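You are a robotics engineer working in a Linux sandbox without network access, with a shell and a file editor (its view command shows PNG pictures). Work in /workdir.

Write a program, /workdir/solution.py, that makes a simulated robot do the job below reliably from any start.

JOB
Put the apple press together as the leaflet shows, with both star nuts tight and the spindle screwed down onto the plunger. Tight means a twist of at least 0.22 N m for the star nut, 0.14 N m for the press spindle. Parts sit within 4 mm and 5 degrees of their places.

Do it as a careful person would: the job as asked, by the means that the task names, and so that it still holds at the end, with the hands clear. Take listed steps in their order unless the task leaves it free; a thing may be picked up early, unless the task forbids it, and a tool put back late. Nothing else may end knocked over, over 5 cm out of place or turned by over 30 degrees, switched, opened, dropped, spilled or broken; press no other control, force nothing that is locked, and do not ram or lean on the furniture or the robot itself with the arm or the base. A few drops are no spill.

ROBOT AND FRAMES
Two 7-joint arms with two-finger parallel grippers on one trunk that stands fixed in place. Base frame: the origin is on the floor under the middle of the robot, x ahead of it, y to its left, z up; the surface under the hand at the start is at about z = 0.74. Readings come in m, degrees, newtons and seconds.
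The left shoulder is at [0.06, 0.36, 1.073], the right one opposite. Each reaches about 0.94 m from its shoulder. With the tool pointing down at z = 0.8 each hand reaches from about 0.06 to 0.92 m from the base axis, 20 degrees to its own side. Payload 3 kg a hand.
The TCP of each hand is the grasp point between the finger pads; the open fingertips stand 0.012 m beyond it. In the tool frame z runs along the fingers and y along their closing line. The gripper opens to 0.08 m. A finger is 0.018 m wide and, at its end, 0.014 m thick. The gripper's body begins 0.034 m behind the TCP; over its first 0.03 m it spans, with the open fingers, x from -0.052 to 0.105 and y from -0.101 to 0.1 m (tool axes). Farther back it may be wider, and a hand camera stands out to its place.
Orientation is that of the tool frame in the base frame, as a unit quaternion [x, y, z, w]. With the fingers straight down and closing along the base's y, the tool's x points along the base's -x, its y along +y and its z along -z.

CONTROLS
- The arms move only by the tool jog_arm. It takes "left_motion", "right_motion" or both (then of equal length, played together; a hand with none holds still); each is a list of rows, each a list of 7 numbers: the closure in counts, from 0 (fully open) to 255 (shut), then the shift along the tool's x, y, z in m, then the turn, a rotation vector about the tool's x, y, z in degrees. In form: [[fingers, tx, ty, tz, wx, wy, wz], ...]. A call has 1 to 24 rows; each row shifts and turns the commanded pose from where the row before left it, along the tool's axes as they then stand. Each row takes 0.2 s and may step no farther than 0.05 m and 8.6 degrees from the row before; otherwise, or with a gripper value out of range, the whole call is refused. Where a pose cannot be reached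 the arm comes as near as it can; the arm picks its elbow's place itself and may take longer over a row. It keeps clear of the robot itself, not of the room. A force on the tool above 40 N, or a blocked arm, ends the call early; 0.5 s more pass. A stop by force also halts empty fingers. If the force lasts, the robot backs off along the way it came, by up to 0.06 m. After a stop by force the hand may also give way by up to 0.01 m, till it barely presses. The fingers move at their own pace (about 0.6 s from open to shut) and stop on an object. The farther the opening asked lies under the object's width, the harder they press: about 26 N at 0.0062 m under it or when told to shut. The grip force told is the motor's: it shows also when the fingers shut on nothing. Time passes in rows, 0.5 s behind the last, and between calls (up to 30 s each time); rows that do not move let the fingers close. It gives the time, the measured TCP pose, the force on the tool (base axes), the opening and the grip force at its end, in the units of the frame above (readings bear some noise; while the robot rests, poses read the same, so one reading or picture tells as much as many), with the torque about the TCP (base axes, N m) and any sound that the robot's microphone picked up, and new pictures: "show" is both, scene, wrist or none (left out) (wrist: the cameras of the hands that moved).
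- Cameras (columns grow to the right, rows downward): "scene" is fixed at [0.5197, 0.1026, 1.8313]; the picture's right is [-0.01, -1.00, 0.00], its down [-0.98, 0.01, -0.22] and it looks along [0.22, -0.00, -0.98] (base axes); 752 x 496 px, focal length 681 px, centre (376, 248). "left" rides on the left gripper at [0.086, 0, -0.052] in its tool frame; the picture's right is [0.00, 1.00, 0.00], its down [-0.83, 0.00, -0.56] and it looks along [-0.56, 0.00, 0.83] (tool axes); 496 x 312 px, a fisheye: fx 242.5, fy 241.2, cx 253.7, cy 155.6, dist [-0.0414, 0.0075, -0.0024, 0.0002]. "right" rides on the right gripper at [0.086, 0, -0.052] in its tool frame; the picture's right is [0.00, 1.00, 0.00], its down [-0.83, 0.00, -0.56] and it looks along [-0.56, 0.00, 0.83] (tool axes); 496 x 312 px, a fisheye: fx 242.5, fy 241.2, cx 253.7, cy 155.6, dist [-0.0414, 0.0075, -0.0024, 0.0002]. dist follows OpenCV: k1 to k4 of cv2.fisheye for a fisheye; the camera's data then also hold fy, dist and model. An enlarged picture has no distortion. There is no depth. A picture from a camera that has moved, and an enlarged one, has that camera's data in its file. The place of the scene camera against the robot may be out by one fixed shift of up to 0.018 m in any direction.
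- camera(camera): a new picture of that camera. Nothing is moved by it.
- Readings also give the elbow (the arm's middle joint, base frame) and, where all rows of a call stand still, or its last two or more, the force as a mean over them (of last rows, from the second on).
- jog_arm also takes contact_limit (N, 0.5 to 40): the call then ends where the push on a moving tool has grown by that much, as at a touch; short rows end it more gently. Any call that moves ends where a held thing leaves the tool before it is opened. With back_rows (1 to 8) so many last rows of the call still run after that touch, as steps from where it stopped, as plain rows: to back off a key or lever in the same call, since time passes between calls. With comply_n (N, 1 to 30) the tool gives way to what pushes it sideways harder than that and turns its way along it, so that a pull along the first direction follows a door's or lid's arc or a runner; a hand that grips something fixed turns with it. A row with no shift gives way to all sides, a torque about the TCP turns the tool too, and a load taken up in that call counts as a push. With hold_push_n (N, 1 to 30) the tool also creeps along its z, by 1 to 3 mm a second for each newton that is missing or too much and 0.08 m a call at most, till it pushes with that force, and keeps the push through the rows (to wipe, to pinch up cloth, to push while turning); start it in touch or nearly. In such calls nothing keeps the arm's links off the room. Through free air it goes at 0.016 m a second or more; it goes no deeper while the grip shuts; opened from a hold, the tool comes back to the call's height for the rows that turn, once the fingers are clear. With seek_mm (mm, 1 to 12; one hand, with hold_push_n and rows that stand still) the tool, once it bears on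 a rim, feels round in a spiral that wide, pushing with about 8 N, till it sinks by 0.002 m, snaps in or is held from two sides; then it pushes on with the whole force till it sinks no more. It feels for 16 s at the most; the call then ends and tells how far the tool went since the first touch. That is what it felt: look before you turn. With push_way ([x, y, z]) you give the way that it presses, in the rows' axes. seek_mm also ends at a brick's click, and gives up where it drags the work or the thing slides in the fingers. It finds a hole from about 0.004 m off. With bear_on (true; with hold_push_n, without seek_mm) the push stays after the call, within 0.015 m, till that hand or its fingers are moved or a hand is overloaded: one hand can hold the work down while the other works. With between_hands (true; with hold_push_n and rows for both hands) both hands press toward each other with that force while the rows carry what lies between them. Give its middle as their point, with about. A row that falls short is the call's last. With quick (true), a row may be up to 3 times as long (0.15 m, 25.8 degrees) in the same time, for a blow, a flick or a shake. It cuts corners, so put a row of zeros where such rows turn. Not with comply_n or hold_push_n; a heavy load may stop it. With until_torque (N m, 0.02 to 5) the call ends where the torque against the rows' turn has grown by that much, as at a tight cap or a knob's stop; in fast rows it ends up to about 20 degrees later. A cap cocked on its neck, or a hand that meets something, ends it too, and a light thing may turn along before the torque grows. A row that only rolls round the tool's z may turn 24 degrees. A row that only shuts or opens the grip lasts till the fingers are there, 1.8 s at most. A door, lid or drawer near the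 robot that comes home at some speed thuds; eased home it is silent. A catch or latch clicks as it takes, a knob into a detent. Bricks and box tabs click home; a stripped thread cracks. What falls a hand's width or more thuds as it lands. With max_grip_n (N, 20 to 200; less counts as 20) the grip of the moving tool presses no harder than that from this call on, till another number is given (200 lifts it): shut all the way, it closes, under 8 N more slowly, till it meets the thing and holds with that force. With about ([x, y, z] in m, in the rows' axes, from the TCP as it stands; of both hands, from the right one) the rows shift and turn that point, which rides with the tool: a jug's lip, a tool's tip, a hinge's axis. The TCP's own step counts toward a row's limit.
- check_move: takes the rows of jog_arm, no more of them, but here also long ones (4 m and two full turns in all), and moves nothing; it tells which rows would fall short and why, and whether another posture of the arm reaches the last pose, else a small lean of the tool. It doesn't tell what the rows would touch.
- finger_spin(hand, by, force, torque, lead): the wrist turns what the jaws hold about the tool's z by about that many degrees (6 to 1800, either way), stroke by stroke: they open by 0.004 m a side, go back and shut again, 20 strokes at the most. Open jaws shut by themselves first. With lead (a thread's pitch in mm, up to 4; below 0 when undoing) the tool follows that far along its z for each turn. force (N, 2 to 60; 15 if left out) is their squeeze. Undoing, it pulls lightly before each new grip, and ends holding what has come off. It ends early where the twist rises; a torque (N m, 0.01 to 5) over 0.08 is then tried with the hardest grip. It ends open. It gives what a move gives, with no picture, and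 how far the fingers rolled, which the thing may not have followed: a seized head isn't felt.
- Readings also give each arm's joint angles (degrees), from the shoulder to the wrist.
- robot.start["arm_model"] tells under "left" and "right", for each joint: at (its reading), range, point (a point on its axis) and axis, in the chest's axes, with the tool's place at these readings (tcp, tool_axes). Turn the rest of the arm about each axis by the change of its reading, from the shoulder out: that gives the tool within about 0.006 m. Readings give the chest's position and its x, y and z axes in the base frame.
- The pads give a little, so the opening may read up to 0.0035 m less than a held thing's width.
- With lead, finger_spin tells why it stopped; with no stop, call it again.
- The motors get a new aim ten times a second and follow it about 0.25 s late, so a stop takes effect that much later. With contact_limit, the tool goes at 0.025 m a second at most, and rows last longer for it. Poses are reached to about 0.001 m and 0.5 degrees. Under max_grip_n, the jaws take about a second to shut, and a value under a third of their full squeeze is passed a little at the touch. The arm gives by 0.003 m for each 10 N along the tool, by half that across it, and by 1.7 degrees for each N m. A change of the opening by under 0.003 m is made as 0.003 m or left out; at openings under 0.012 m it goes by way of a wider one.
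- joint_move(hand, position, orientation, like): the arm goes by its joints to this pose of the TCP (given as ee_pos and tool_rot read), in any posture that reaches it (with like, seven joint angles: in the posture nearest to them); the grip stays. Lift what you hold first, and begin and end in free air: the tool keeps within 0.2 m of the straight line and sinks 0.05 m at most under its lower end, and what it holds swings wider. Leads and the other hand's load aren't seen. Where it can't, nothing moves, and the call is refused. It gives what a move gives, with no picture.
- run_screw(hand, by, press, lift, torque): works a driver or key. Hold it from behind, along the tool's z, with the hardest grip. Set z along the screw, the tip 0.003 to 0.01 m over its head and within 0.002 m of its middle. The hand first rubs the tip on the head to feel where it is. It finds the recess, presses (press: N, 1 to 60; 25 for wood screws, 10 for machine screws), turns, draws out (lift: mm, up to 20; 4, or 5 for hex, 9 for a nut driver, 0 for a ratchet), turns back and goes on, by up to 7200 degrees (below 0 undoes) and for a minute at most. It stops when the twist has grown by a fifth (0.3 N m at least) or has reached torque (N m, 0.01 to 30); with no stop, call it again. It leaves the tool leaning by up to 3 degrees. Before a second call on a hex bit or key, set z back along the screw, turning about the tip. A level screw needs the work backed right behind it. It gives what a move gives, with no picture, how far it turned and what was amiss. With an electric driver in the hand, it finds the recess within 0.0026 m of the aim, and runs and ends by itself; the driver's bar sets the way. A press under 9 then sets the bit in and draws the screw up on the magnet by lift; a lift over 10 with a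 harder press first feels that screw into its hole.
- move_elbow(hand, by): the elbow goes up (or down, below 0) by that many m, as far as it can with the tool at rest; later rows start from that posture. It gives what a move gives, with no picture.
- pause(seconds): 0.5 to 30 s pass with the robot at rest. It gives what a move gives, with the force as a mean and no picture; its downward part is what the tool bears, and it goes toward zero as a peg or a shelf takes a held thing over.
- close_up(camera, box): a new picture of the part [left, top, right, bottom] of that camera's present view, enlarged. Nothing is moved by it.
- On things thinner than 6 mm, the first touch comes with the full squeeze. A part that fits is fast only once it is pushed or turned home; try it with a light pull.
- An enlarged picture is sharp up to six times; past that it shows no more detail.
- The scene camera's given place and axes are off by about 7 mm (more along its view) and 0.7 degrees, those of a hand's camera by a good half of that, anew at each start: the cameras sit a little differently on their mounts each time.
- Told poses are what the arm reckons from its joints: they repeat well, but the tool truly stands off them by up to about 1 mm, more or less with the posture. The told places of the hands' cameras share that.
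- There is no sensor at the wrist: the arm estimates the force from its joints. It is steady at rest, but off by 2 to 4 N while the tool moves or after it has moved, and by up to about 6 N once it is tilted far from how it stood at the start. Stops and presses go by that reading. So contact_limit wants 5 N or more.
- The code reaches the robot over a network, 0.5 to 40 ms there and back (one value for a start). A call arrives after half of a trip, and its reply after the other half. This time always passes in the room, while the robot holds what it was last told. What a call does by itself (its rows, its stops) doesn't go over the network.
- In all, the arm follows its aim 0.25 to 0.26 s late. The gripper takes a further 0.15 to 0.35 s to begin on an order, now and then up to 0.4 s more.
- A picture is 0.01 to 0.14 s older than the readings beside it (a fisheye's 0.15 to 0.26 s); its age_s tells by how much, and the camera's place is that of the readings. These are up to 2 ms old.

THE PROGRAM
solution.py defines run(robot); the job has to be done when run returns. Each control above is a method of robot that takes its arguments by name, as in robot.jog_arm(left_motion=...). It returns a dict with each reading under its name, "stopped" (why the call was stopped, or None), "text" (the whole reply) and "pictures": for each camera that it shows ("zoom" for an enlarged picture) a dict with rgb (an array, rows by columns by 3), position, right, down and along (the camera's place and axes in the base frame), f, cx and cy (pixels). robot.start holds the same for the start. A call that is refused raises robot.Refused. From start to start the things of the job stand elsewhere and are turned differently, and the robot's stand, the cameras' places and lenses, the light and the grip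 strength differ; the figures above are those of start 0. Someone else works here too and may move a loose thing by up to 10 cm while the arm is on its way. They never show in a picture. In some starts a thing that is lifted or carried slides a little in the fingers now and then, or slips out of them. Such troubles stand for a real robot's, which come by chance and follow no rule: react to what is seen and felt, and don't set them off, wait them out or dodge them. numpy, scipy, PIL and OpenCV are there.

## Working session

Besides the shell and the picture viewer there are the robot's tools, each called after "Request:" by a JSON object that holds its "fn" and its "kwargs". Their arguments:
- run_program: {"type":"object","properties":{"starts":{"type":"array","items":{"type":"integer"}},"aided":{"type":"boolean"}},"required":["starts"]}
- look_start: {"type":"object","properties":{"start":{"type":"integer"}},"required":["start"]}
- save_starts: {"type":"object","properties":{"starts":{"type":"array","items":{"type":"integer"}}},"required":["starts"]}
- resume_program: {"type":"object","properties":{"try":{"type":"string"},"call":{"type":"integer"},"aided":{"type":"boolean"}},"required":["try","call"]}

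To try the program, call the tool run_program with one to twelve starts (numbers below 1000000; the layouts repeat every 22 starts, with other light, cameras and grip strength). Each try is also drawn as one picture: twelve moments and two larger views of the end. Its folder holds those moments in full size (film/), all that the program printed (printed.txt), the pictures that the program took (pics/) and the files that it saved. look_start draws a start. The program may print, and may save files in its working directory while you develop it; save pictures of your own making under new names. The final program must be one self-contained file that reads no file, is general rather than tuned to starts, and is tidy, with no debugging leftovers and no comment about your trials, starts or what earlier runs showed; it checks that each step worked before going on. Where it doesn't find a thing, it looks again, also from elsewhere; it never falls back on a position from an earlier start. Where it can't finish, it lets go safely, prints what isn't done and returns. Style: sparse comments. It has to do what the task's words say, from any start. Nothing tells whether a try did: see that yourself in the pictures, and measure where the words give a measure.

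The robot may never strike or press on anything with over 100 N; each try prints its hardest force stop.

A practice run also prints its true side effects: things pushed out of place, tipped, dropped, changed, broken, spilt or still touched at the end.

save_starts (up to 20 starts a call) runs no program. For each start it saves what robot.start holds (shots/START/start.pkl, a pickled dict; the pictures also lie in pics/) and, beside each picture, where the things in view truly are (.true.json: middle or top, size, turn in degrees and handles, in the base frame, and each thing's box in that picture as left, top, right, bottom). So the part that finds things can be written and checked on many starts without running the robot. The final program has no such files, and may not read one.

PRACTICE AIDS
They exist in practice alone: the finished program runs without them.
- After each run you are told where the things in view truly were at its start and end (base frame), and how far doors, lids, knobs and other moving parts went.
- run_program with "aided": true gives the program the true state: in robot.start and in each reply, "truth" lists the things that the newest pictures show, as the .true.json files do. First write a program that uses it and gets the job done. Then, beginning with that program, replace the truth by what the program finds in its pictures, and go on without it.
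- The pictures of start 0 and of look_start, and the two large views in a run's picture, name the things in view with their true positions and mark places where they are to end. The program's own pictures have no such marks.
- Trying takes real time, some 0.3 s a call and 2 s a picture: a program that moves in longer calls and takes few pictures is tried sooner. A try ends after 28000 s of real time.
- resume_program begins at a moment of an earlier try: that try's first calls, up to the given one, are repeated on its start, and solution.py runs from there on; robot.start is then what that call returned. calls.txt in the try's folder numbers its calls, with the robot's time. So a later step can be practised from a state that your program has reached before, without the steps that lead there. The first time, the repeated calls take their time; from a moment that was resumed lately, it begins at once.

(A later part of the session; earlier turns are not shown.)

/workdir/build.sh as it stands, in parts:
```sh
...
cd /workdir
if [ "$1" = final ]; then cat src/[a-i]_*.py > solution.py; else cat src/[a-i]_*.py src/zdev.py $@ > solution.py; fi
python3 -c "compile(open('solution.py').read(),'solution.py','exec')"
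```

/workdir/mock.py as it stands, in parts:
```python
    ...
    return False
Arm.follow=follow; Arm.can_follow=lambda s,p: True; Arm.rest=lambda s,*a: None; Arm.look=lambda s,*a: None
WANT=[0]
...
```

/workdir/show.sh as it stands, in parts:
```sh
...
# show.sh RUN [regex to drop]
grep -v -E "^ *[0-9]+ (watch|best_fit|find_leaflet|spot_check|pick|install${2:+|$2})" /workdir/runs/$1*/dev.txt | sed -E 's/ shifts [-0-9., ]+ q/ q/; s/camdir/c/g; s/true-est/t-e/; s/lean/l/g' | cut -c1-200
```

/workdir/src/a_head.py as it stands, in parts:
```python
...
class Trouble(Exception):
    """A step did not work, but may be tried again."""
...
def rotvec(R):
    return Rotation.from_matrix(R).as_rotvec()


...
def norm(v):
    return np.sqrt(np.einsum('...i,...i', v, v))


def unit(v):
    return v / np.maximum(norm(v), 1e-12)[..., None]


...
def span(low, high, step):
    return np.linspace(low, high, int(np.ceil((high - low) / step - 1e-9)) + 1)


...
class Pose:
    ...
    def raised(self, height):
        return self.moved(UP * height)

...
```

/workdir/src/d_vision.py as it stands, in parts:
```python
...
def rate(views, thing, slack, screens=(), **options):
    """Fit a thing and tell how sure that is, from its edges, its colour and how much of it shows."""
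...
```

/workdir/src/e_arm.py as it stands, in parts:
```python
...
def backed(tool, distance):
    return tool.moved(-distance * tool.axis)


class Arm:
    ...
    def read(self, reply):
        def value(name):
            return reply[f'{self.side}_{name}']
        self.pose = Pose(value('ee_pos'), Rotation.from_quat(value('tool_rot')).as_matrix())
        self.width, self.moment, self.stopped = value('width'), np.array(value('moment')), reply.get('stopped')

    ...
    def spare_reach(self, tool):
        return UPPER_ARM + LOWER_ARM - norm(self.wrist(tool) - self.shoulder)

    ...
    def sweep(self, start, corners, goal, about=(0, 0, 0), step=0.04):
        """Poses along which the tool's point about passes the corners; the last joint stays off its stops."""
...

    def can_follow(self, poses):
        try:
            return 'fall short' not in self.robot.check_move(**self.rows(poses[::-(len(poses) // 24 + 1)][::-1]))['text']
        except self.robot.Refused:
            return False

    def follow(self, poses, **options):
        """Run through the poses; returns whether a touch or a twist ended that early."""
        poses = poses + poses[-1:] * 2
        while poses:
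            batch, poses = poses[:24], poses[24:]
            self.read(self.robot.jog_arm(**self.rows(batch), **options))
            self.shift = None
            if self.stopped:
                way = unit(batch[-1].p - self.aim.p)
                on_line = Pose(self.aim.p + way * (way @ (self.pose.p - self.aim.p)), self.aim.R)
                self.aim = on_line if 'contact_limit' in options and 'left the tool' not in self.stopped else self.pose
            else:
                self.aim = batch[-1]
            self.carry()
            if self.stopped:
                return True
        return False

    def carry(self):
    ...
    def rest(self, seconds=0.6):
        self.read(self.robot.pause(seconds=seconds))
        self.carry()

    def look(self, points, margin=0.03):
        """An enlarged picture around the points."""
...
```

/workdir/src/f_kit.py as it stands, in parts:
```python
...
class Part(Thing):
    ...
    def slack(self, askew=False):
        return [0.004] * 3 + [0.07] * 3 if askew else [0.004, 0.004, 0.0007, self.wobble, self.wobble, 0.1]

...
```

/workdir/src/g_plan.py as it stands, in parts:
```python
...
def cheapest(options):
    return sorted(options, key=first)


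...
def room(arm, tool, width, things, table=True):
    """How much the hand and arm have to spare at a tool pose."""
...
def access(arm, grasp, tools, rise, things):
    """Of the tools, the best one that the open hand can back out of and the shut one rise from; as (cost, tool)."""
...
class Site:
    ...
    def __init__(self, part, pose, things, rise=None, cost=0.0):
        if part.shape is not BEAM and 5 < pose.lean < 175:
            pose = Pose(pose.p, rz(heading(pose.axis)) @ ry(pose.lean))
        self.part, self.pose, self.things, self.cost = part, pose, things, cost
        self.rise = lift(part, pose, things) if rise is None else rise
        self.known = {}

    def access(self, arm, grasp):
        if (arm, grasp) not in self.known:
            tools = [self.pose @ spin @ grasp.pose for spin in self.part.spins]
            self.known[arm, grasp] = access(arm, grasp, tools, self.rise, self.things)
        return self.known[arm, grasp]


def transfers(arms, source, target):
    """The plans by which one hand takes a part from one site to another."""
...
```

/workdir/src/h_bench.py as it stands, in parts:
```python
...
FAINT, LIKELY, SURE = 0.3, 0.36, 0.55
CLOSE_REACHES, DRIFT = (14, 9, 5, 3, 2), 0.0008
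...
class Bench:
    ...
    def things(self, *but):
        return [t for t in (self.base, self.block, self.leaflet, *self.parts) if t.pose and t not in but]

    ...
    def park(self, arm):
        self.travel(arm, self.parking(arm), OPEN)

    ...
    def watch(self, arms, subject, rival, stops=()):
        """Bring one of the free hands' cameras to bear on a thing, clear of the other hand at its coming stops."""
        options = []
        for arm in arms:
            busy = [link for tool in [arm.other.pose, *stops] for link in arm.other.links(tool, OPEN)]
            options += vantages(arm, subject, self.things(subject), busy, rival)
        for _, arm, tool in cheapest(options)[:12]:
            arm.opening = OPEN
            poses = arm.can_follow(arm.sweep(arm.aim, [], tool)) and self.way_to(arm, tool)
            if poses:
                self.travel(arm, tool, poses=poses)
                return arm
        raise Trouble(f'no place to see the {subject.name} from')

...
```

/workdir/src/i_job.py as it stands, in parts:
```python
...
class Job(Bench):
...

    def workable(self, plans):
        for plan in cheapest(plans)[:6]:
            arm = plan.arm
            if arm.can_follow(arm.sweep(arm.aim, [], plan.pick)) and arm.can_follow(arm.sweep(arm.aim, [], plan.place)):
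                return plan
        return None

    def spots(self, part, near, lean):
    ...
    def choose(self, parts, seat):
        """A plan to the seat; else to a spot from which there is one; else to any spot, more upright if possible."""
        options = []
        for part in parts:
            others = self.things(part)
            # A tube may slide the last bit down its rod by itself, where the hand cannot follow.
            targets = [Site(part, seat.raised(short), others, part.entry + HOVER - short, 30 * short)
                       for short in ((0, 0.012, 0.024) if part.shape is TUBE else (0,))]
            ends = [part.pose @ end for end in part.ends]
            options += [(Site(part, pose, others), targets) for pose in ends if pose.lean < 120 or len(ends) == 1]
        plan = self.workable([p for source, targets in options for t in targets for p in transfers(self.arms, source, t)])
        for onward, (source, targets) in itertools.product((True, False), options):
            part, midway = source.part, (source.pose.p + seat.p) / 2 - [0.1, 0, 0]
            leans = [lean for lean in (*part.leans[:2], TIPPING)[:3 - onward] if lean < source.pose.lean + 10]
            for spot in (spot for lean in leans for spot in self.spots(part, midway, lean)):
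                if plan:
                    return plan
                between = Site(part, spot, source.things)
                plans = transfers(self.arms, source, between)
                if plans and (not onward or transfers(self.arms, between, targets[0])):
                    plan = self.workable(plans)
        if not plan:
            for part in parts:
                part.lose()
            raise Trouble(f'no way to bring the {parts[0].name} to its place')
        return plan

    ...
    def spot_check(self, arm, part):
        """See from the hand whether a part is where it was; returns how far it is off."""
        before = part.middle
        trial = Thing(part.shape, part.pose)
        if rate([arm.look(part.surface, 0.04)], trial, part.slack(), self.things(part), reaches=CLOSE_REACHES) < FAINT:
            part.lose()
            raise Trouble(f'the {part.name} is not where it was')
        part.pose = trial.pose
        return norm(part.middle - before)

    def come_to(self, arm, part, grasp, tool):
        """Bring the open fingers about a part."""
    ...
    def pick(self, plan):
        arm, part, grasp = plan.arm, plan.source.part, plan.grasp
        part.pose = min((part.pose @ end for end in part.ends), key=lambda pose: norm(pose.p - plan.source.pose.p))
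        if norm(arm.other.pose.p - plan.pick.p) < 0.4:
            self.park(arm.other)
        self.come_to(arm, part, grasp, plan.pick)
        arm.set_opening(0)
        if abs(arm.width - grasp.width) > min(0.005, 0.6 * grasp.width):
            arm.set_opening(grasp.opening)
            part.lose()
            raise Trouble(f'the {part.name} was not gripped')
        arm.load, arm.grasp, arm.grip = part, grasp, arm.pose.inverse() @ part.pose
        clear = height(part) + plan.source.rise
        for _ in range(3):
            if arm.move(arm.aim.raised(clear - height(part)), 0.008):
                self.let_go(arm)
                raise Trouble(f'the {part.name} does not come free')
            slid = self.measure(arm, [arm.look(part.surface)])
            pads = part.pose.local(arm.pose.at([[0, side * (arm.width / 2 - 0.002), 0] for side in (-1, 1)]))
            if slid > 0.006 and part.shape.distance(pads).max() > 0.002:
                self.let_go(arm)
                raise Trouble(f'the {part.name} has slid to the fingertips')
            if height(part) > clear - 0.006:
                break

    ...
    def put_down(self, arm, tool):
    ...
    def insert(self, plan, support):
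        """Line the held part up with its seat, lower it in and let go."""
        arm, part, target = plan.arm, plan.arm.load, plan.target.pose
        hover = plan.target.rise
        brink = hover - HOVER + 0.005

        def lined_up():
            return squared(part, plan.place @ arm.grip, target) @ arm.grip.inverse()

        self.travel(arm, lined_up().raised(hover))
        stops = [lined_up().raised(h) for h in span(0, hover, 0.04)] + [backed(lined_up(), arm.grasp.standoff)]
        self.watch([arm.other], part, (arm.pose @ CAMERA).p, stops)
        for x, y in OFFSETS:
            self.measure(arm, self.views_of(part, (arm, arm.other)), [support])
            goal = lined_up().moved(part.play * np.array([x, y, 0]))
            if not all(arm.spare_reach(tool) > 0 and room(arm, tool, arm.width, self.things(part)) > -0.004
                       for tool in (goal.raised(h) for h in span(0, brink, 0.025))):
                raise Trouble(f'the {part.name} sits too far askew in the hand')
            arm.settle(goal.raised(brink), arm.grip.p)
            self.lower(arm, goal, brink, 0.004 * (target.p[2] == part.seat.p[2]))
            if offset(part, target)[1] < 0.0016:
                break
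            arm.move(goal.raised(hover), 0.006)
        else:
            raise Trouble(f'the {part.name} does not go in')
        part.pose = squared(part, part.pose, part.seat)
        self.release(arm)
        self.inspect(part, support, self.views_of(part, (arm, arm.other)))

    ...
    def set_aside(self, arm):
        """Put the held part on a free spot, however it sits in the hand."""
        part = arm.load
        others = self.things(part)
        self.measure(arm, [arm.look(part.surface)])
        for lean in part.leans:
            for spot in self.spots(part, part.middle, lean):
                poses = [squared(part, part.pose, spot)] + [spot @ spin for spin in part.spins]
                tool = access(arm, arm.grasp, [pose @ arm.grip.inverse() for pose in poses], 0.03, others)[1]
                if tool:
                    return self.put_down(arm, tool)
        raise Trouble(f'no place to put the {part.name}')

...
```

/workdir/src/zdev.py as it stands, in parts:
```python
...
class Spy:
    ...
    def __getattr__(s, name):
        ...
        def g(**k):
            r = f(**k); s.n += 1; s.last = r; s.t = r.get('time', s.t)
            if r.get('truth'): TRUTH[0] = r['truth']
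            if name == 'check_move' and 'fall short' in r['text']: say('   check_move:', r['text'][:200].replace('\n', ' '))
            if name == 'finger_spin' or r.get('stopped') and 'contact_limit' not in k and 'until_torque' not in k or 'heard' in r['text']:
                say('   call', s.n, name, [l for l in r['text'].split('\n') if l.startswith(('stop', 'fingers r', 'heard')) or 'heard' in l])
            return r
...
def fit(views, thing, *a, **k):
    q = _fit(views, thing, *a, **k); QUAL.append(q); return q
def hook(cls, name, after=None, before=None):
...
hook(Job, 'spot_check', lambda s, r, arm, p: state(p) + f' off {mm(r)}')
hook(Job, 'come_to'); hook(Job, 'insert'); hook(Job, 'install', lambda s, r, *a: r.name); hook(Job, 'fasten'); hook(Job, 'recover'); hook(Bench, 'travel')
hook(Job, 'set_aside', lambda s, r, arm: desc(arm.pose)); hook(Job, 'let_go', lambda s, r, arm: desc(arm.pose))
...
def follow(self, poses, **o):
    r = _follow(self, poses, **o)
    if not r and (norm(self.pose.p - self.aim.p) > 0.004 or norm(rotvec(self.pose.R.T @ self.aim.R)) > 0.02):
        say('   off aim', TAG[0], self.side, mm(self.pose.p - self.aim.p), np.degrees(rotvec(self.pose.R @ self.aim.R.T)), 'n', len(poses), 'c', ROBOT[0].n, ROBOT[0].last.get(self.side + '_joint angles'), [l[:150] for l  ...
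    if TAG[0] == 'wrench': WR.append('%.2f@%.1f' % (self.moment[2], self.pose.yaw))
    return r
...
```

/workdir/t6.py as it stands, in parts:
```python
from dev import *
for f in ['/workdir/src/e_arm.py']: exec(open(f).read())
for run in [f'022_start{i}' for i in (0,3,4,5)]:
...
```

View /workdir/v/a.png

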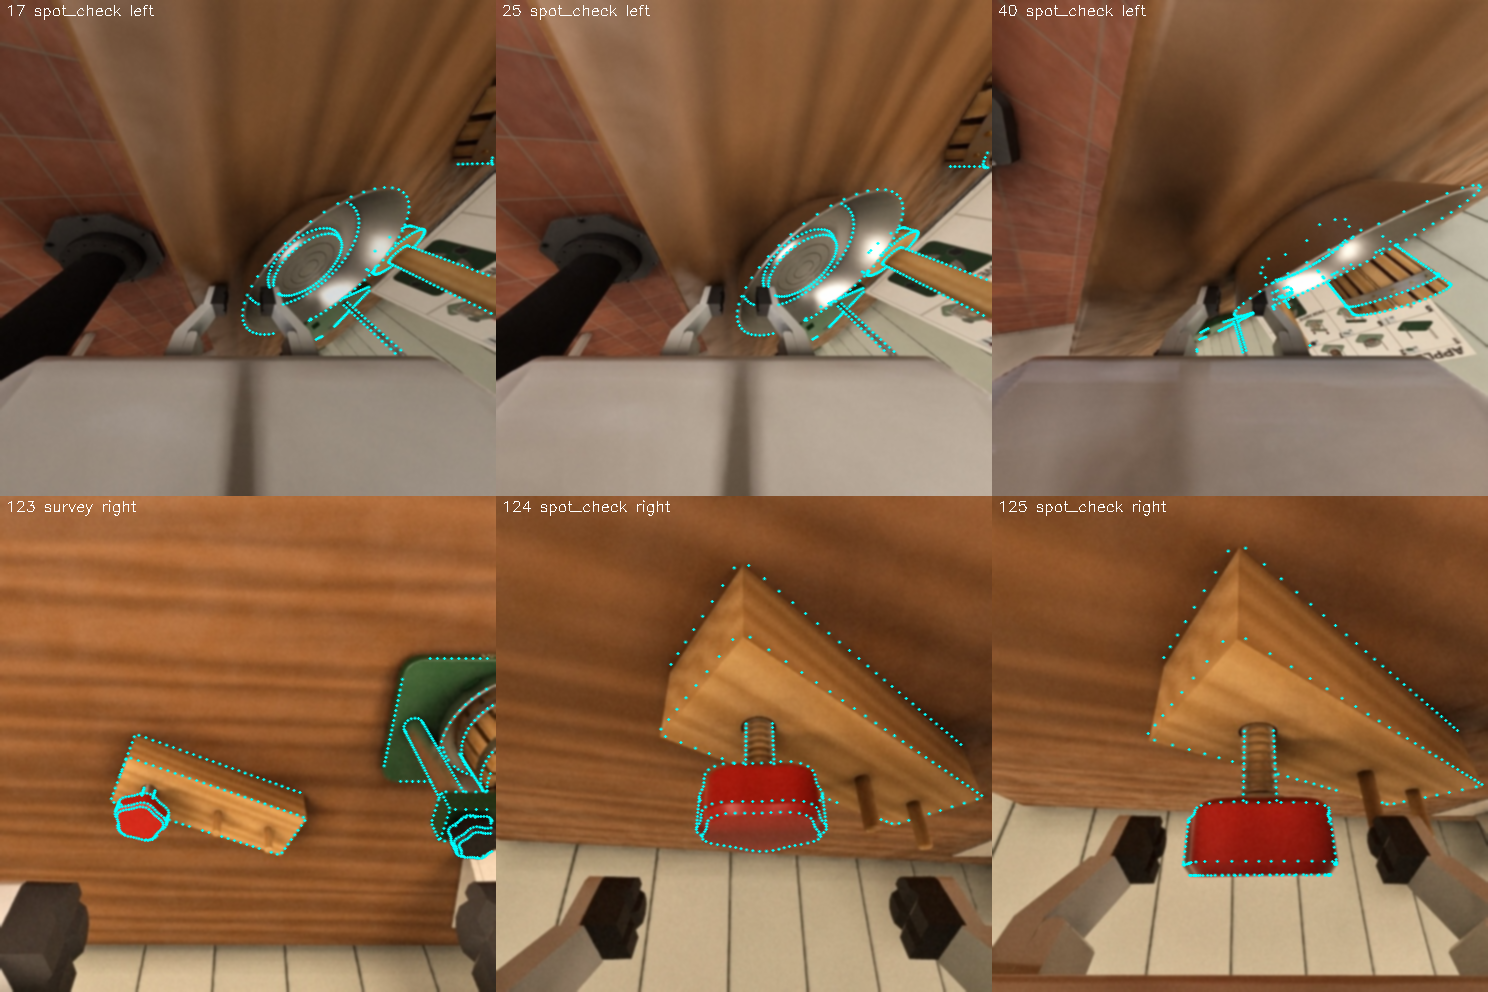

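```bash
cd /workdir && python3 - <<'E'
def sub(p,*pairs):
    s=open(p).read()
    for a,b in pairs:
        assert s.count(a)==1,(p,a,s.count(a)); s=s.replace(a,b)
    open(p,'w').write(s)
sub('src/e_arm.py',
('''    def can_follow(self, poses):
        try:
            return 'fall short' not in self.robot.check_move(**self.rows(poses[::-(len(poses) // 24 + 1)][::-1]))['text']
        except self.robot.Refused:
            return False
''','''    def can_follow(self, *legs):
        stride = sum(map(len, legs)) // (25 - len(legs)) + 1
        rows = self.rows([pose for leg in legs for pose in leg[::-stride][::-1]])
        try:
            return 'fall short' not in self.robot.check_move(**rows)['text']
        except self.robot.Refused:
            return False

    def can_pass(self, *stops):
        return self.can_follow(*(self.sweep(a, [], b) for a, b in zip([self.aim, *stops], stops)))
'''),
('''            self.read(self.robot.jog_arm(**self.rows(batch), **options))
            self.shift = None
            if self.stopped:
                way = unit(batch[-1].p - self.aim.p)
                on_line = Pose(self.aim.p + way * (way @ (self.pose.p - self.aim.p)), self.aim.R)
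                self.aim = on_line if 'contact_limit' in options and 'left the tool' not in self.stopped else self.pose
            else:
                self.aim = batch[-1]
            self.carry()
            if self.stopped:
                return True
        return False
''','''            reply = self.robot.jog_arm(**self.rows(batch), **options)
            self.read(reply)
            start, self.aim, self.shift = self.aim, batch[-1], None
            if self.stopped or 'out of reach' in reply['text']:
                self.aim = self.pose
            self.carry()
            if self.stopped and 'left the tool' in self.stopped:
                self.rest()
                return True
            if self.stopped:
                if 'contact_limit' in options:
                    way = unit(batch[-1].p - start.p)
                    self.aim = Pose(start.p + way * (way @ (self.pose.p - start.p)), start.R)
                return True
            if self.aim is self.pose and (poses or norm(self.pose.p - batch[-1].p) > 0.003):
                raise Trouble(f'the {self.side} arm cannot reach that far')
        return False
'''))
sub('src/g_plan.py',
('''        self.known = {}

''','''        self.known, self.barred = {}, []

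'''),
('''            tools = [self.pose @ spin @ grasp.pose for spin in self.part.spins]
            self.known[arm, grasp] = access(arm, grasp, tools, self.rise, self.things)
        return self.known[arm, grasp]
''','''            tools = (self.pose @ spin @ grasp.pose for spin in self.part.spins)
            tools = [t for t in tools if all(a is not arm or norm(rotvec(t.R.T @ R)) > 0.2 for a, R in self.barred)]
            self.known[arm, grasp] = access(arm, grasp, tools, self.rise, self.things)
        return self.known[arm, grasp]

    def bar(self, arm, tool):
        """Rule out attitudes like that of a tool pose which the arm's joints do not allow."""
        self.barred.append((arm, tool.R))
        self.known = {key: found for key, found in self.known.items() if key[0] is not arm}


def itinerary(plan):
    pick, place, standoff = plan.pick, plan.place, plan.grasp.standoff
    return [backed(pick, standoff), pick, pick.raised(plan.source.rise),
            place.raised(plan.target.rise), place, backed(place, standoff)]
'''))
sub('src/h_bench.py',("arm.can_follow(arm.sweep(arm.aim, [], tool)) and","arm.can_pass(tool) and"))
sub('src/i_job.py',
('''    def workable(self, plans):
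        for plan in cheapest(plans)[:6]:
            arm = plan.arm
            if arm.can_follow(arm.sweep(arm.aim, [], plan.pick)) and arm.can_follow(arm.sweep(arm.aim, [], plan.place)):
                return plan
        return None
''','''    def workable(self, pairs):
        """The cheapest plan between one of the pairs of sites that the arm's joints allow."""
        for _ in range(15):
            plan = min((plan for pair in pairs for plan in transfers(self.arms, *pair)), key=first, default=None)
            if not plan:
                break
            self.park(plan.arm.other)
            if plan.arm.can_pass(*itinerary(plan)):
                return plan
            if plan.arm.can_pass(*itinerary(plan)[:3]):
                plan.target.bar(plan.arm, plan.place)
            else:
                plan.source.bar(plan.arm, plan.pick)
        return None
'''),
("plan = self.workable([p for source, targets in options for t in targets for p in transfers(self.arms, source, t)])",
 "plan = self.workable([(source, target) for source, targets in options for target in targets])"),
('''                plans = transfers(self.arms, source, between)
                if plans and (not onward or transfers(self.arms, between, targets[0])):
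                    plan = self.workable(plans)
''','''                if transfers(self.arms, source, between) and (not onward or transfers(self.arms, between, targets[0])):
                    plan = self.workable([(source, between)])
'''),
("if rate([arm.look(part.surface, 0.04)], trial, part.slack(), self.things(part), reaches=CLOSE_REACHES) < FAINT:",
 "if fit([arm.look(part.surface, 0.04)], trial, part.slack(), (), self.things(part), CLOSE_REACHES) < FAINT:"),
('''        if norm(arm.other.pose.p - plan.pick.p) < 0.4:
            self.park(arm.other)
        self.come_to(arm, part, grasp, plan.pick)
''','''        self.come_to(arm, part, grasp, plan.pick)
        if not arm.can_pass(*itinerary(plan)[2:]):
            raise Trouble(f'the {arm.side} arm cannot carry the {part.name} from this posture')
'''),
('''            if not all(arm.spare_reach(tool) > 0 and room(arm, tool, arm.width, self.things(part)) > -0.004
                       for tool in (goal.raised(h) for h in span(0, brink, 0.025))):
                raise Trouble(f'the {part.name} sits too far askew in the hand')
''','''            if min(room(arm, goal.raised(h), arm.width, self.things(part)) for h in span(0, brink, 0.025)) < -0.004:
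                raise Trouble(f'the {part.name} sits too far askew in the hand')
            if not arm.can_pass(goal.raised(brink), goal):
                raise Trouble(f'the {arm.side} arm cannot lower the {part.name} from this posture')
'''),
('''                if tool:
                    return self.put_down(arm, tool)
''','''                if tool and arm.can_pass(tool.raised(0.035), tool):
                    return self.put_down(arm, tool)
'''))
sub('mock.py',("Arm.can_follow=lambda s,p: True","Arm.can_follow=lambda s,*p: True"))
sub('src/zdev.py',("if not r and (norm(self.pose.p - self.aim.p) > 0.004 or","if not r and (norm(self.pose.p - self.aim.p) > 0.005 or"),
("r['text'][:200].replace('\\n', ' '))","TAG[0], r['text'][:170].replace('\\n', ' '))"),
("hook(Job, 'come_to');","hook(Job, 'workable'); hook(Job, 'come_to');"))
E
./build.sh; OMP_NUM_THREADS=1 python3 mock.py 0 4
```

```text
0 16s  dish:l0 0.1 | cage:l0 0.0 | unger:l0 0.3 |  tube:r2 0.4 |  tube:r6 1.6+24 |  beam:l0 0.1 | r nut:r2 0.2 | r nut:l7 1.5 | indle:r4 0.3
4 18s  dish:l0 0.1 | cage:l0 0.0 | unger:l0 0.3 |  tube:r2 0.6 |  tube:l14 1.3 |  beam:l0 0.0 | r nut:r2 0.2 | r nut:l1 0.4 | indle:r4 0.4
```

Request:
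{"fn": "run_program", "kwargs": {"starts": [4,6,7,8,9,10], "aided": true}}

```text
start 4: the program ran to its end; ended at 1419 s after 867 calls; force stops 0; side effects: none; picture: runs/028_start4/film.png
truly, at the start (base frame, m): juice dish middle [0.64, 0.338, 0.755], turned -87.0 degrees; slatted cage middle [0.816, 0.489, 0.782], turned -121.0 degrees; press plunger middle [0.827, 0.315, 0.798], turned -89.0 degrees; spacer tube middle [0.793, -0.113, 0.851], turned -69.0 degrees; spacer tube middle [0.817, -0.173, 0.851], turned -69.0 degrees; cross beam middle [0.596, -0.08, 0.755], turned -77.0 degrees; star nut middle [0.699, -0.071, 0.751], turned -66.0 degrees; star nut middle [0.686, -0.171, 0.751], turned -88.0 degrees; press spindle middle [0.848, -0.252, 0.792], turned -69.0 degrees; peg block middle [0.821, -0.183, 0.78], turned -69.0 degrees
truly, at the end (base frame, m): juice dish middle [0.769, 0.109, 0.772], turned -86.0 degrees; slatted cage middle [0.769, 0.11, 0.803], turned -139.0 degrees; press plunger middle [0.768, 0.111, 0.824], turned -88.0 degrees; spacer tube middle [0.769, 0.006, 0.823], turned -41.0 degrees; spacer tube middle [0.769, 0.212, 0.823], turned -23.0 degrees; cross beam middle [0.769, 0.109, 0.905], turned -90.0 degrees; star nut middle [0.769, 0.213, 0.923], turned -157.0 degrees; star nut middle [0.769, 0.007, 0.923], turned -99.0 degrees; press spindle middle [0.848, -0.252, 0.792], turned -69.0 degrees
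trouble: the left arm cannot lower the spacer tube from this posture
trouble: the right arm cannot carry the star nut from this posture
trouble: the right arm cannot carry the star nut from this posture
trouble: the right arm cannot carry the spindle from this posture
trouble: the right arm cannot carry the spindle from this posture
trouble: the right arm cannot carry the spindle from this posture
trouble: the right arm cannot carry the spindle from this posture
trouble: the right arm cannot carry the spindle from this posture
trouble: the right arm cannot carry the spindle from this posture
trouble: the right arm cannot carry the spindle from this posture
trouble: the right arm cannot carry the spindle from this posture
stopped, as too many attempts failed; not done: spindle screwed down

start 6: the program ran to its end; ended at 609 s after 472 calls; force stops 0; side effects: none; picture: runs/028_start6/film.png
truly, at the start (base frame, m): juice dish middle [0.66, 0.35, 0.755], turned -90.0 degrees; slatted cage middle [0.807, 0.542, 0.782], turned -63.0 degrees; press plunger middle [0.836, 0.385, 0.798], turned -81.0 degrees; spacer tube middle [0.87, -0.159, 0.851], turned -115.0 degrees; spacer tube middle [0.843, -0.218, 0.851], turned -115.0 degrees; cross beam middle [0.609, -0.125, 0.755], turned -107.0 degrees; star nut middle [0.788, -0.072, 0.751], turned -128.0 degrees; star nut middle [0.719, -0.126, 0.751], turned -97.0 degrees; press spindle middle [0.807, -0.295, 0.792], turned -115.0 degrees; apple press base middle [0.77, 0.11, 0.832], turned -90.0 degrees
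truly, at the end (base frame, m): juice dish middle [0.768, 0.11, 0.772], turned -91.0 degrees; slatted cage middle [0.767, 0.11, 0.803], turned -94.0 degrees; press plunger middle [0.767, 0.11, 0.824], turned -99.0 degrees; spacer tube middle [0.87, -0.159, 0.851], turned -115.0 degrees; spacer tube middle [0.77, 0.006, 0.823], turned -102.0 degrees; cross beam middle [0.609, -0.125, 0.755], turned -107.0 degrees; star nut middle [0.788, -0.072, 0.751], turned -128.0 degrees; star nut middle [0.719, -0.126, 0.751], turned -97.0 degrees; press spindle middle [0.807, -0.295, 0.792], turned -115.0 degrees
trouble: the right arm cannot carry the spacer tube from this posture
trouble: the right arm cannot carry the spacer tube from this posture
trouble: the right arm cannot carry the spacer tube from this posture
trouble: the right arm cannot carry the spacer tube from this posture
trouble: the right arm cannot carry the spacer tube from this posture
trouble: the right arm cannot carry the spacer tube from this posture
trouble: the right arm cannot carry the spacer tube from this posture
trouble: the right arm cannot carry the spacer tube from this posture
stopped, as too many attempts failed; not done: spacer tube on its rod, cross beam on the tubes, star nut tight, star nut tight, spindle screwed down

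start 7: the program ran to its end; ended at 652 s after 505 calls; force stops 0; side effects: none; picture: runs/028_start7/film.png
truly, at the start (base frame, m): juice dish middle [0.639, 0.339, 0.755], turned -89.0 degrees; slatted cage middle [0.662, 0.52, 0.782], turned -60.0 degrees; press plunger middle [0.824, 0.354, 0.798], turned -76.0 degrees; spacer tube middle [0.884, -0.126, 0.851], turned -125.0 degrees; spacer tube middle [0.846, -0.178, 0.851], turned -125.0 degrees; cross beam middle [0.616, -0.148, 0.755], turned -84.0 degrees; star nut middle [0.691, -0.093, 0.751], turned -69.0 degrees; star nut middle [0.704, -0.166, 0.751], turned -81.0 degrees; press spindle middle [0.797, -0.248, 0.792], turned -125.0 degrees
truly, at the end (base frame, m): juice dish middle [0.771, 0.11, 0.772], turned -135.0 degrees; slatted cage middle [0.771, 0.11, 0.803], turned -89.0 degrees; press plunger middle [0.773, 0.108, 0.824], turned -93.0 degrees; spacer tube middle [0.884, -0.126, 0.851], turned -125.0 degrees; spacer tube middle [0.769, 0.007, 0.823], turned -94.0 degrees; cross beam middle [0.616, -0.148, 0.755], turned -84.0 degrees; star nut middle [0.691, -0.093, 0.751], turned -69.0 degrees; star nut middle [0.704, -0.166, 0.751], turned -81.0 degrees; press spindle middle [0.797, -0.248, 0.792], turned -125.0 degrees
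trouble: the juice dish is not where it was
trouble: the right arm cannot carry the spacer tube from this posture
trouble: the right arm cannot carry the spacer tube from this posture
trouble: the right arm cannot carry the spacer tube from this posture
trouble: the right arm cannot carry the spacer tube from this posture
trouble: the right arm cannot carry the spacer tube from this posture
trouble: the right arm cannot carry the spacer tube from this posture
trouble: the right arm cannot carry the spacer tube from this posture
trouble: the right arm cannot carry the spacer tube from this posture
stopped, as too many attempts failed; not done: spacer tube on its rod, cross beam on the tubes, star nut tight, star nut tight, spindle screwed down

start 8: the program ran to its end; ended at 877 s after 701 calls; force stops 0; side effects: none; picture: runs/028_start8/film.png
truly, at the start (base frame, m): juice dish middle [0.629, 0.343, 0.755], turned -87.0 degrees; slatted cage middle [0.764, 0.522, 0.782], turned -81.0 degrees; press plunger middle [0.82, 0.377, 0.798], turned -91.0 degrees; spacer tube middle [0.797, -0.15, 0.851], turned -86.0 degrees; spacer tube middle [0.802, -0.214, 0.851], turned -86.0 degrees; cross beam middle [0.638, -0.209, 0.755], turned -84.0 degrees; star nut middle [0.722, -0.112, 0.751], turned -102.0 degrees; star nut middle [0.709, -0.209, 0.751], turned -82.0 degrees; press spindle middle [0.809, -0.299, 0.792], turned -86.0 degrees; peg block middle [0.803, -0.224, 0.78], turned -86.0 degrees; apple press base middle [0.77, 0.11, 0.832], turned -90.0 degrees
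truly, at the end (base frame, m): juice dish middle [0.771, 0.11, 0.772], turned -87.0 degrees; slatted cage middle [0.771, 0.11, 0.803], turned -108.0 degrees; press plunger middle [0.772, 0.109, 0.824], turned -107.0 degrees; spacer tube middle [0.785, 0.299, 0.806], turned -97.0 degrees; spacer tube middle [0.771, 0.007, 0.823], turned -81.0 degrees; cross beam middle [0.638, -0.209, 0.755], turned -84.0 degrees; star nut middle [0.722, -0.112, 0.751], turned -102.0 degrees; star nut middle [0.709, -0.209, 0.751], turned -82.0 degrees; press spindle middle [0.809, -0.299, 0.792], turned -86.0 degrees
trouble: the juice dish is not where it was
trouble: the right arm cannot carry the spacer tube from this posture
trouble: the left arm cannot lower the spacer tube from this posture
trouble: the right arm cannot carry the spacer tube from this posture
trouble: the right arm cannot carry the spacer tube from this posture
trouble: the spacer tube has slid to the fingertips
trouble: the spacer tube is not where it was
trouble: the left arm cannot lower the spacer tube from this posture
trouble: the left arm cannot carry the spacer tube from this posture
trouble: the left arm cannot lower the spacer tube from this posture
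stopped, as too many attempts failed; not done: spacer tube on its rod, cross beam on the tubes, star nut tight, star nut tight, spindle screwed down

start 9: the program ran to its end; ended at 1279 s after 623 calls; force stops 0; side effects: none; picture: runs/028_start9/film.png
truly, at the start (base frame, m): juice dish middle [0.636, 0.333, 0.755], turned -91.0 degrees; slatted cage middle [0.71, 0.534, 0.782], turned -117.0 degrees; press plunger middle [0.794, 0.366, 0.798], turned -74.0 degrees; spacer tube middle [0.822, -0.078, 0.851], turned -82.0 degrees; spacer tube middle [0.831, -0.143, 0.851], turned -82.0 degrees; cross beam middle [0.58, -0.144, 0.755], turned -99.0 degrees; star nut middle [0.672, -0.073, 0.751], turned -98.0 degrees; star nut middle [0.667, -0.243, 0.751], turned -96.0 degrees; press spindle middle [0.843, -0.227, 0.792], turned -82.0 degrees; peg block middle [0.832, -0.152, 0.78], turned -82.0 degrees; apple press base middle [0.77, 0.11, 0.832], turned -90.0 degrees
truly, at the end (base frame, m): juice dish middle [0.77, 0.109, 0.772], turned -94.0 degrees; slatted cage middle [0.769, 0.11, 0.803], turned -151.0 degrees; press plunger middle [0.768, 0.109, 0.824], turned -89.0 degrees; spacer tube middle [0.77, 0.213, 0.823], turned -89.0 degrees; spacer tube middle [0.77, 0.007, 0.823], turned -91.0 degrees; cross beam middle [0.769, 0.109, 0.905], turned -90.0 degrees; star nut middle [0.769, 0.007, 0.923], turned -101.0 degrees; star nut middle [0.77, 0.213, 0.923], turned -83.0 degrees; press spindle middle [0.769, 0.109, 0.93], turned -82.0 degrees

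start 10: the program ran to its end; ended at 651 s after 472 calls; force stops 0; side effects: none; picture: runs/028_start10/film.png
truly, at the start (base frame, m): juice dish middle [0.63, 0.382, 0.755], turned -89.0 degrees; slatted cage middle [0.798, 0.523, 0.782], turned -108.0 degrees; press plunger middle [0.783, 0.341, 0.798], turned -111.0 degrees; spacer tube middle [0.784, -0.079, 0.851], turned -90.0 degrees; spacer tube middle [0.785, -0.144, 0.851], turned -90.0 degrees; cross beam middle [0.621, -0.215, 0.755], turned -97.0 degrees; star nut middle [0.703, -0.083, 0.751], turned -96.0 degrees; star nut middle [0.7, -0.234, 0.751], turned -96.0 degrees; press spindle middle [0.786, -0.229, 0.792], turned -90.0 degrees; peg block middle [0.785, -0.154, 0.78], turned -90.0 degrees; apple press base middle [0.77, 0.11, 0.832], turned -90.0 degrees
truly, at the end (base frame, m): juice dish middle [0.77, 0.11, 0.772], turned -90.0 degrees; slatted cage middle [0.77, 0.112, 0.803], turned -139.0 degrees; press plunger middle [0.77, 0.112, 0.824], turned -128.0 degrees; spacer tube middle [0.769, 0.212, 0.823], turned -107.0 degrees; spacer tube middle [0.769, 0.006, 0.823], turned -111.0 degrees; cross beam middle [0.621, -0.215, 0.755], turned -97.0 degrees; star nut middle [0.703, -0.083, 0.751], turned -96.0 degrees; star nut middle [0.7, -0.234, 0.751], turned -96.0 degrees; press spindle middle [0.786, -0.229, 0.792], turned -90.0 degrees; apple press base middle [0.77, 0.11, 0.832], turned -90.0 degrees; leaflet middle [1.022, 0.306, 0.873], turned -86.0 degrees; peg block middle [0.785, -0.154, 0.78], turned -90.0 degrees
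trouble: the left arm cannot carry the spacer tube from this posture
trouble: the left arm cannot lower the spacer tube from this posture
trouble: the left arm cannot carry the spacer tube from this posture
trouble: the left arm cannot reach that far
, 10)
    ~~~~~~~~^^^^^^^^^^^^^^^^^^^^^^^^^^^^^^^^^^
  File "solution.py", line 727, in feel
    if not self.move(goal, min(step, 0.002) if attempt else step, contact_limit=limit):
           ~~~~~~~~~^^^^^^^^^^^^^^^^^^^^^^^^^^^^^^^^^^^^^^^^^^^^^^^^^^^^^^^^^^^^^^^^^^
  File "solution.py", line 721, in move
    return self.follow(self.sweep(self.aim, [], goal, step=step), **options)
           ~~~~~~~~~~~^^^^^^^^^^^^^^^^^^^^^^^^^^^^^^^^^^^^^^^^^^^^^^^^^^^^^^
  File "solution.py", line 1748, in follow
    r = _follow(self, poses, **o)
  File "solution.py", line 708, in follow
    raise Trouble(f'the {self.side} arm cannot reach that far')
<run_path>.Trouble: the left arm cannot reach that far
```

```bash
cd /workdir; for s in 4 6 8 10; do echo == $s; grep -E "!!|END|off aim|RELAY|check_move|choose (spacer|spindle|star)" runs/028_start$s/dev.txt | sed -E 's/hand would fall short//; s/\(1 is at the shoulder\)//; s/camdir/c/g' | cut -c1-200 | head -26; done
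```

```text
== 4
 132    off aim insert left -1.1,0.5,4.9 [0.  0.1 0. ] n 1 c 154 [33.7, 49.2, -14.2, 83.5, 13.8, 48.7, -45.0] []
 175 choose spacer tube right grasp2 cost 0.57 pick(793.1,-114.2,889.7) lean68@6 c-173 place(770.7,7.3,861.8) lean68@30 c-150  [6s c219 v48]
 227 choose spacer tube left grasp14 cost 1.36 pick(811.7,-170.9,898.2) lean60@-39 c142 place(765.2,213.9,869.9) lean60@-15 c165  [3s c279 v61]
 250    check_move: insert left : row 4, 5, 6 (row 4: joint 6 at its end ; short by 0.019 m and 0.0 degrees; another posture of the arm reaches the last p
 250 !! insert: the left arm cannot lower the spacer tube from this posture q [0.68] call 307 view 67
 250    check_move: set_aside left : row 4, 5, 6 (row 4: joint 6 at its end ; short by 0.035 m and 0.0 degrees; another posture of the arm reaches the last p
 250    check_move: set_aside left : row 3, 4, 5, 6 (row 3: joint 6 at its end ; short by 0.021 m and 0.0 degrees; another posture of the arm reaches the las
 270    check_move: workable left : row 15, 16 (row 15: joint 5 at its end ; short by 0.033 m and 0.0 degrees; no clear posture reaches the last pose from h
 271 choose spacer tube left grasp2 cost 1.23 pick(818.6,274.7,845.0) lean68@-30 c151 place(771.1,212.3,861.4) lean68@-0 c-180  [5s c337 v72]
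 383 choose star nut right grasp2 cost 0.25 pick(686.9,-172.5,756.1) lean15@23 c-157 place(770.6,7.4,936.8) lean15@44 c-135  [3s c454 v100]
 387    check_move: pick right : row 8 (row 8: joint 1 at its end ; short by 0.015 m and 1.0 degrees; another posture of the arm reaches the last pose)
 387 !! pick: the right arm cannot carry the star nut from this posture q [0.64, 0.65] call 463 view 102
 395 choose star nut right grasp2 cost 0.38 pick(700.5,-72.4,755.5) lean15@29 c-151 place(770.6,7.4,936.8) lean15@44 c-135  [3s c477 v106]
 399    check_move: pick right : row 7 (row 7: joint 1 at its end ; short by 0.019 m and 1.0 degrees; another posture of the arm reaches the last pose)
 399 !! pick: the right arm cannot carry the star nut from this posture q [0.57, 0.65] call 486 view 108
 408 choose star nut right grasp4 cost 0.48 pick(685.7,-171.6,756.0) lean28@17 c-163 place(770.6,7.4,937.3) lean28@30 c-150  [3s c500 v112]
 569 choose star nut left grasp0 cost 0.38 pick(698.9,-71.9,753.7) lean0@-19 c174 place(771.0,212.4,934.9) lean0@-47 c105  [3s c594 v129]
 582    check_move: watch right : row 15 (row 15: the arm would meet the other arm; short by 0.008 m and 1.0 degrees; no clear posture reaches the last pose from here; it does
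 582    check_move: watch right : row 13, 14 (row 13: the arm would meet the other arm; short by 0.011 m and 1.0 degrees; no clear posture reaches the last pose from here)
 582    check_move: watch right : row 14, 15 (row 14: the arm would meet the other arm; short by 0.014 m and 2.0 degrees; no clear posture reaches the last pose from here)
 736 choose spindle right grasp4 cost 0.33 pick(847.8,-254.0,834.0) lean27@-2 c177 place(770.3,109.7,983.6) lean28@30 c-150  [1s c679 v146]
 741    check_move: pick right : row 11, 12, 13 (row 11: joint 1 at its end ; short by 0.03 m and 3.0 degrees; another posture of the arm reaches the la
 741 !! pick: the right arm cannot carry the spindle from this posture q [0.71, 0.69] call 689 view 148
 747 choose spindle right grasp4 cost 0.73 pick(845.6,-252.7,832.9) lean28@1 c-179 place(770.3,109.7,983.6) lean28@30 c-150  [1s c703 v152]
 751    check_move: pick right : row 11, 12, 13 (row 11: joint 1 at its end ; short by 0.027 m and 2.0 degrees; another posture of the arm reaches the l
 751 !! pick: the right arm cannot carry the spindle from this posture q [0.77, 0.75] call 713 view 154
== 6
 177 choose spacer tube right grasp2 cost 0.51 pick(841.7,-217.4,889.8) lean68@5 c-175 place(769.8,7.9,861.6) lean68@15 c-165  [6s c227 v48]
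 218 choose spacer tube right grasp6 cost 1.64 pick(869.2,-158.9,897.7) lean55@20 c-160 place(769.7,212.9,893.5) lean55@30 c-150  [2s c282 v61]
 223    check_move: pick right : row 9, 10, 11, 12, 13, 15, 17, 18 (row 9: joint 1 at its end ; short by 0.012 m and 0.0 degrees; another posture of the
 223 !! pick: the right arm cannot carry the spacer tube from this posture q [0.73, 0.85] call 292 view 63
 231 choose spacer tube right grasp4 cost 1.68 pick(871.5,-158.3,894.9) lean63@20 c-160 place(769.7,212.9,890.5) lean62@30 c-150  [2s c306 v67]
 235    check_move: pick right : row 9, 10, 11, 12, 13, 15, 16, 17, 18 (row 9: joint 1 at its end ; short by 0.003 m and 0.0 degrees; another posture of
 235 !! pick: the right arm cannot carry the spacer tube from this posture q [0.75, 0.86] call 316 view 69
 243 choose spacer tube right grasp6 cost 1.99 pick(871.7,-158.4,898.1) lean56@21 c-159 place(769.7,212.9,893.5) lean55@30 c-150  [2s c330 v73]
 248    check_move: pick right : row 9, 10, 11, 12, 13, 15, 17, 18 (row 9: joint 1 at its end ; short by 0.014 m and 0.0 degrees; another posture of the
 248 !! pick: the right arm cannot carry the spacer tube from this posture q [0.73, 0.84] call 340 view 75
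 256 choose spacer tube right grasp14 cost 2.00 pick(866.0,-160.4,898.3) lean61@21 c-159 place(764.4,209.9,894.0) lean60@30 c-150  [2s c354 v79]
 261    check_move: pick right : row 10, 11, 12, 13, 16, 17, 18 (row 10: joint 1 at its end ; short by 0.032 m and 1.0 degrees; another posture of the a
 261 !! pick: the right arm cannot carry the spacer tube from this posture q [0.73, 0.8] call 364 view 81
 269 choose spacer tube right grasp4 cost 2.04 pick(871.3,-158.4,895.1) lean63@21 c-159 place(769.7,212.9,890.5) lean62@30 c-150  [2s c378 v85]
 274    check_move: pick right : row 9, 10, 11, 12, 13, 14, 16, 17, 18 (row 9: joint 1 at its end ; short by 0.003 m and 0.0 degrees; another posture of
 274 !! pick: the right arm cannot carry the spacer tube from this posture q [0.69, 0.84] call 388 view 87
 283 choose spacer tube right grasp7 cost 2.14 pick(871.4,-158.3,898.2) lean56@7 c7 place(769.7,212.9,881.5) lean55@45 c45  [3s c404 v91]
 289    check_move: pick right : row 9, 10, 11, 12, 13, 17, 18 (row 9: joint 1 at its end ; short by 0.013 m and 1.0 degrees; another posture of the arm
 289 !! pick: the right arm cannot carry the spacer tube from this posture q [0.58, 0.55] call 415 view 93
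 298 choose spacer tube right grasp5 cost 2.29 pick(870.7,-158.9,895.2) lean61@7 c7 place(769.7,212.9,890.5) lean62@30 c30  [3s c430 v97]
 304    check_move: pick right : row 9, 10, 11, 12, 13, 16, 17, 18 (row 9: joint 1 at its end ; short by 0.009 m and 1.0 degrees; another posture of the
 304 !! pick: the right arm cannot carry the spacer tube from this posture q [0.6, 0.58] call 441 view 99
 316 choose spacer tube right grasp6 cost 2.35 pick(871.1,-158.8,898.1) lean55@7 c-173 place(769.7,212.9,893.5) lean55@30 c-150  [3s c458 v103]
 320    check_move: pick right : row 9, 10, 11, 12, 13, 17, 18 (row 9: joint 1 at its end ; short by 0.023 m and 1.0 degrees; another posture of the arm
 320 !! pick: the right arm cannot carry the spacer tube from this posture q [0.69, 0.83] call 468 view 105
 323 END undone ['spacer tube on its rod', 'cross beam on the tubes', 'star nut tight', 'star nut tight', 'spindle screwed down'] calls 472 views 106 robot time 608.9
== 8
  81 !! spot_check: the juice dish is not where it was q [0.08] call 72 view 16
 198 choose spacer tube right grasp2 cost 0.45 pick(800.9,-213.3,889.8) lean68@19 c-160 place(770.6,8.6,861.2) lean68@30 c-150  [7s c257 v55]
 204    check_move: pick right : row 16 (row 16: joint 5 at its end ; short by 0.025 m and 0.0 degrees; another posture of the arm reaches the last pose
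 204 !! pick: the right arm cannot carry the spacer tube from this posture q [0.62, 0.78] call 266 view 57
 217 choose spacer tube right grasp4 cost 0.67 pick(803.3,-214.7,894.4) lean62@21 c-159 place(770.6,8.6,866.2) lean62@30 c-150  [8s c280 v61]
 261    check_move: workable left : row 18, 19 (row 18: joint 5 at its end ; short by 0.032 m and 0.0 degrees; no clear posture reaches the last pose from h
 262 choose spacer tube left grasp2 cost 0.69 pick(795.9,-148.9,889.8) lean68@-26 c154 place(770.4,213.6,861.5) lean68@0 c180  [6s c332 v74]
 281    check_move: insert left : row 2, 3, 4, 5, 6 (row 2: joint 6 at its end ; short by 0.018 m and 0.0 degrees; another posture of the arm reaches the 
 281 !! insert: the left arm cannot lower the spacer tube from this posture q [0.83] call 357 view 80
 282    check_move: set_aside left : row 1, 2, 3, 4, 5, 6 (row 1: joint 6 at its end ; short by 0.015 m and 1.0 degrees; another posture of the arm reaches t
 282    check_move: set_aside left : row 1, 2, 3, 4, 5, 6 (row 1: joint 6 at its end ; short by 0.014 m and 0.0 degrees; no clear posture reaches the last po
 282    check_move: set_aside left : row 2, 3, 4, 5, 6, 7, 8, 9, 10 (row 2: joint 6 at its end ; short by 0.015 m and 2.0 degrees; another posture of the arm
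 282    check_move: set_aside left : row 1, 2, 3, 4, 5, 6, 7 (row 1: joint 6 at its end ; short by 0.009 m and 0.0 degrees; no clear posture reaches the last
 282    check_move: set_aside left : row 1, 2, 3, 4, 5, 6, 7 (row 1: joint 6 at its end ; short by 0.005 m and 0.0 degrees; no clear posture reaches the last
 282    check_move: set_aside left : row 2, 3, 4 (row 2: joint 6 at its end ; short by 0.005 m and 1.0 degrees; another posture of the arm reaches the last p
 282    check_move: set_aside left : row 1, 2, 3, 4, 5, 6, 7 (row 1: joint 6 at its end ; short by 0.01 m and 0.0 degrees; no clear posture reaches the last 
 283    check_move: set_aside left : row 1, 2, 3, 4, 5, 6, 7 (row 1: joint 6 at its end ; short by 0.013 m and 0.0 degrees; no clear posture reaches the last
 283    check_move: set_aside left : row 2, 3, 4, 5, 6, 7 (row 2: joint 6 at its end ; short by 0.036 m and 0.0 degrees; no clear posture reaches the last po
 283    check_move: set_aside left : row 1, 2, 3, 4, 5, 6, 7 (row 1: joint 6 at its end ; short by 0.014 m and 0.0 degrees; no clear posture reaches the last
 283    check_move: set_aside left : row 1, 2, 3, 4, 5, 6, 7 (row 1: joint 6 at its end ; short by 0.017 m and 1.0 degrees; no clear posture reaches the last
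 283    check_move: set_aside left : row 1, 2, 3, 4, 5, 6, 7 (row 1: joint 6 at its end ; short by 0.015 m and 1.0 degrees; no clear posture reaches the last
 283    check_move: set_aside left : row 1, 2, 3, 4, 5, 6, 7 (row 1: joint 6 at its end ; short by 0.018 m and 1.0 degrees; no clear posture reaches the last
 283    check_move: set_aside left : row 2, 3, 4, 5, 6, 7 (row 2: joint 6 at its end ; short by 0.028 m and 0.0 degrees; no clear posture reaches the last po
 284    check_move: set_aside left : row 1, 2, 3, 4, 5, 6, 7 (row 1: joint 6 at its end ; short by 0.015 m and 1.0 degrees; no clear posture reaches the last
 284    check_move: set_aside left : row 1, 2, 3, 4, 5, 6, 7 (row 1: joint 6 at its end ; short by 0.016 m and 0.0 degrees; no clear posture reaches the last
 284    check_move: set_aside left : row 1, 2, 3, 4, 5, 6, 7, 8 (row 1: joint 6 at its end ; short by 0.006 m and 0.0 degrees; no clear posture reaches the l
== 10
 183 choose spacer tube right grasp2 cost 0.88 pick(782.6,-144.1,890.1) lean68@15 c-164 place(769.3,7.5,862.0) lean68@-0 c180  [9s c228 v48]
 280    check_move: workable left : row 16, 17 (row 16: joint 2, 5 at its end ; short by 0.021 m and 1.0 degrees; no clear posture reaches the last pose fro
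 282 choose spacer tube left grasp2 cost 1.54 pick(782.6,-79.2,889.9) lean68@0 c180 place(769.5,212.5,862.0) lean68@-0 c180  [9s c329 v67]
 287    check_move: pick left : row 12, 13, 14, 15, 16, 17 (row 12: joint 6 at its end ; short by 0.033 m and 0.0 degrees; another posture of the arm re
 287 !! pick: the left arm cannot carry the spacer tube from this posture q [0.66, 0.66] call 339 view 69
 298 choose spacer tube left grasp4 cost 1.52 pick(783.1,-78.6,894.9) lean62@2 c-178 place(769.5,212.5,867.0) lean62@-15 c165  [5s c353 v73]
 318    check_move: insert left : row 4, 5, 6 (row 4: joint 6 at its end ; short by 0.035 m and 0.0 degrees; another posture of the arm reaches the last p
 318 !! insert: the left arm cannot lower the spacer tube from this posture q [0.71] call 381 view 79
 319    check_move: set_aside left : row 3, 4, 5, 6 (row 3: joint 6 at its end ; short by 0.005 m and 0.0 degrees; another posture of the arm reaches the las
 319    check_move: set_aside left : row 3, 4, 5, 6 (row 3: joint 6 at its end ; short by 0.033 m and 2.0 degrees; another posture of the arm reaches the las
 339    check_move: workable left : row 15, 16 (row 15: joint 5 at its end ; short by 0.021 m and 1.0 degrees; no clear posture reaches the last pose from h
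 340 choose spacer tube left grasp2 cost 1.23 pick(814.2,298.6,845.0) lean68@-30 c150 place(769.5,212.5,862.0) lean68@-0 c180  [5s c411 v84]
 346    check_move: pick left : row 5, 6, 7, 8, 9, 10, 11, 12, 13, 14, 15, 16, 17 (row 5: joint 6 at its end ; short by 0.022 m and 4.0 degrees; another
 346 !! pick: the left arm cannot carry the spacer tube from this posture q [0.61, 0.71] call 421 view 86
 356 choose spacer tube left grasp6 cost 1.20 pick(813.0,298.8,853.7) lean55@-30 c150 place(769.5,212.5,870.0) lean55@-15 c165  [4s c435 v90]
 386 !! insert: the left arm cannot reach that far q [0.74] call 471 view 96
 387 !! recover: the left arm cannot reach that far q [] call 472 view 96
 387 END undone ['spacer tube on its rod', 'cross beam on the tubes', 'star nut tight', 'star nut tight', 'spindle screwed down'] calls 472 views 97 robot time 651.0
```

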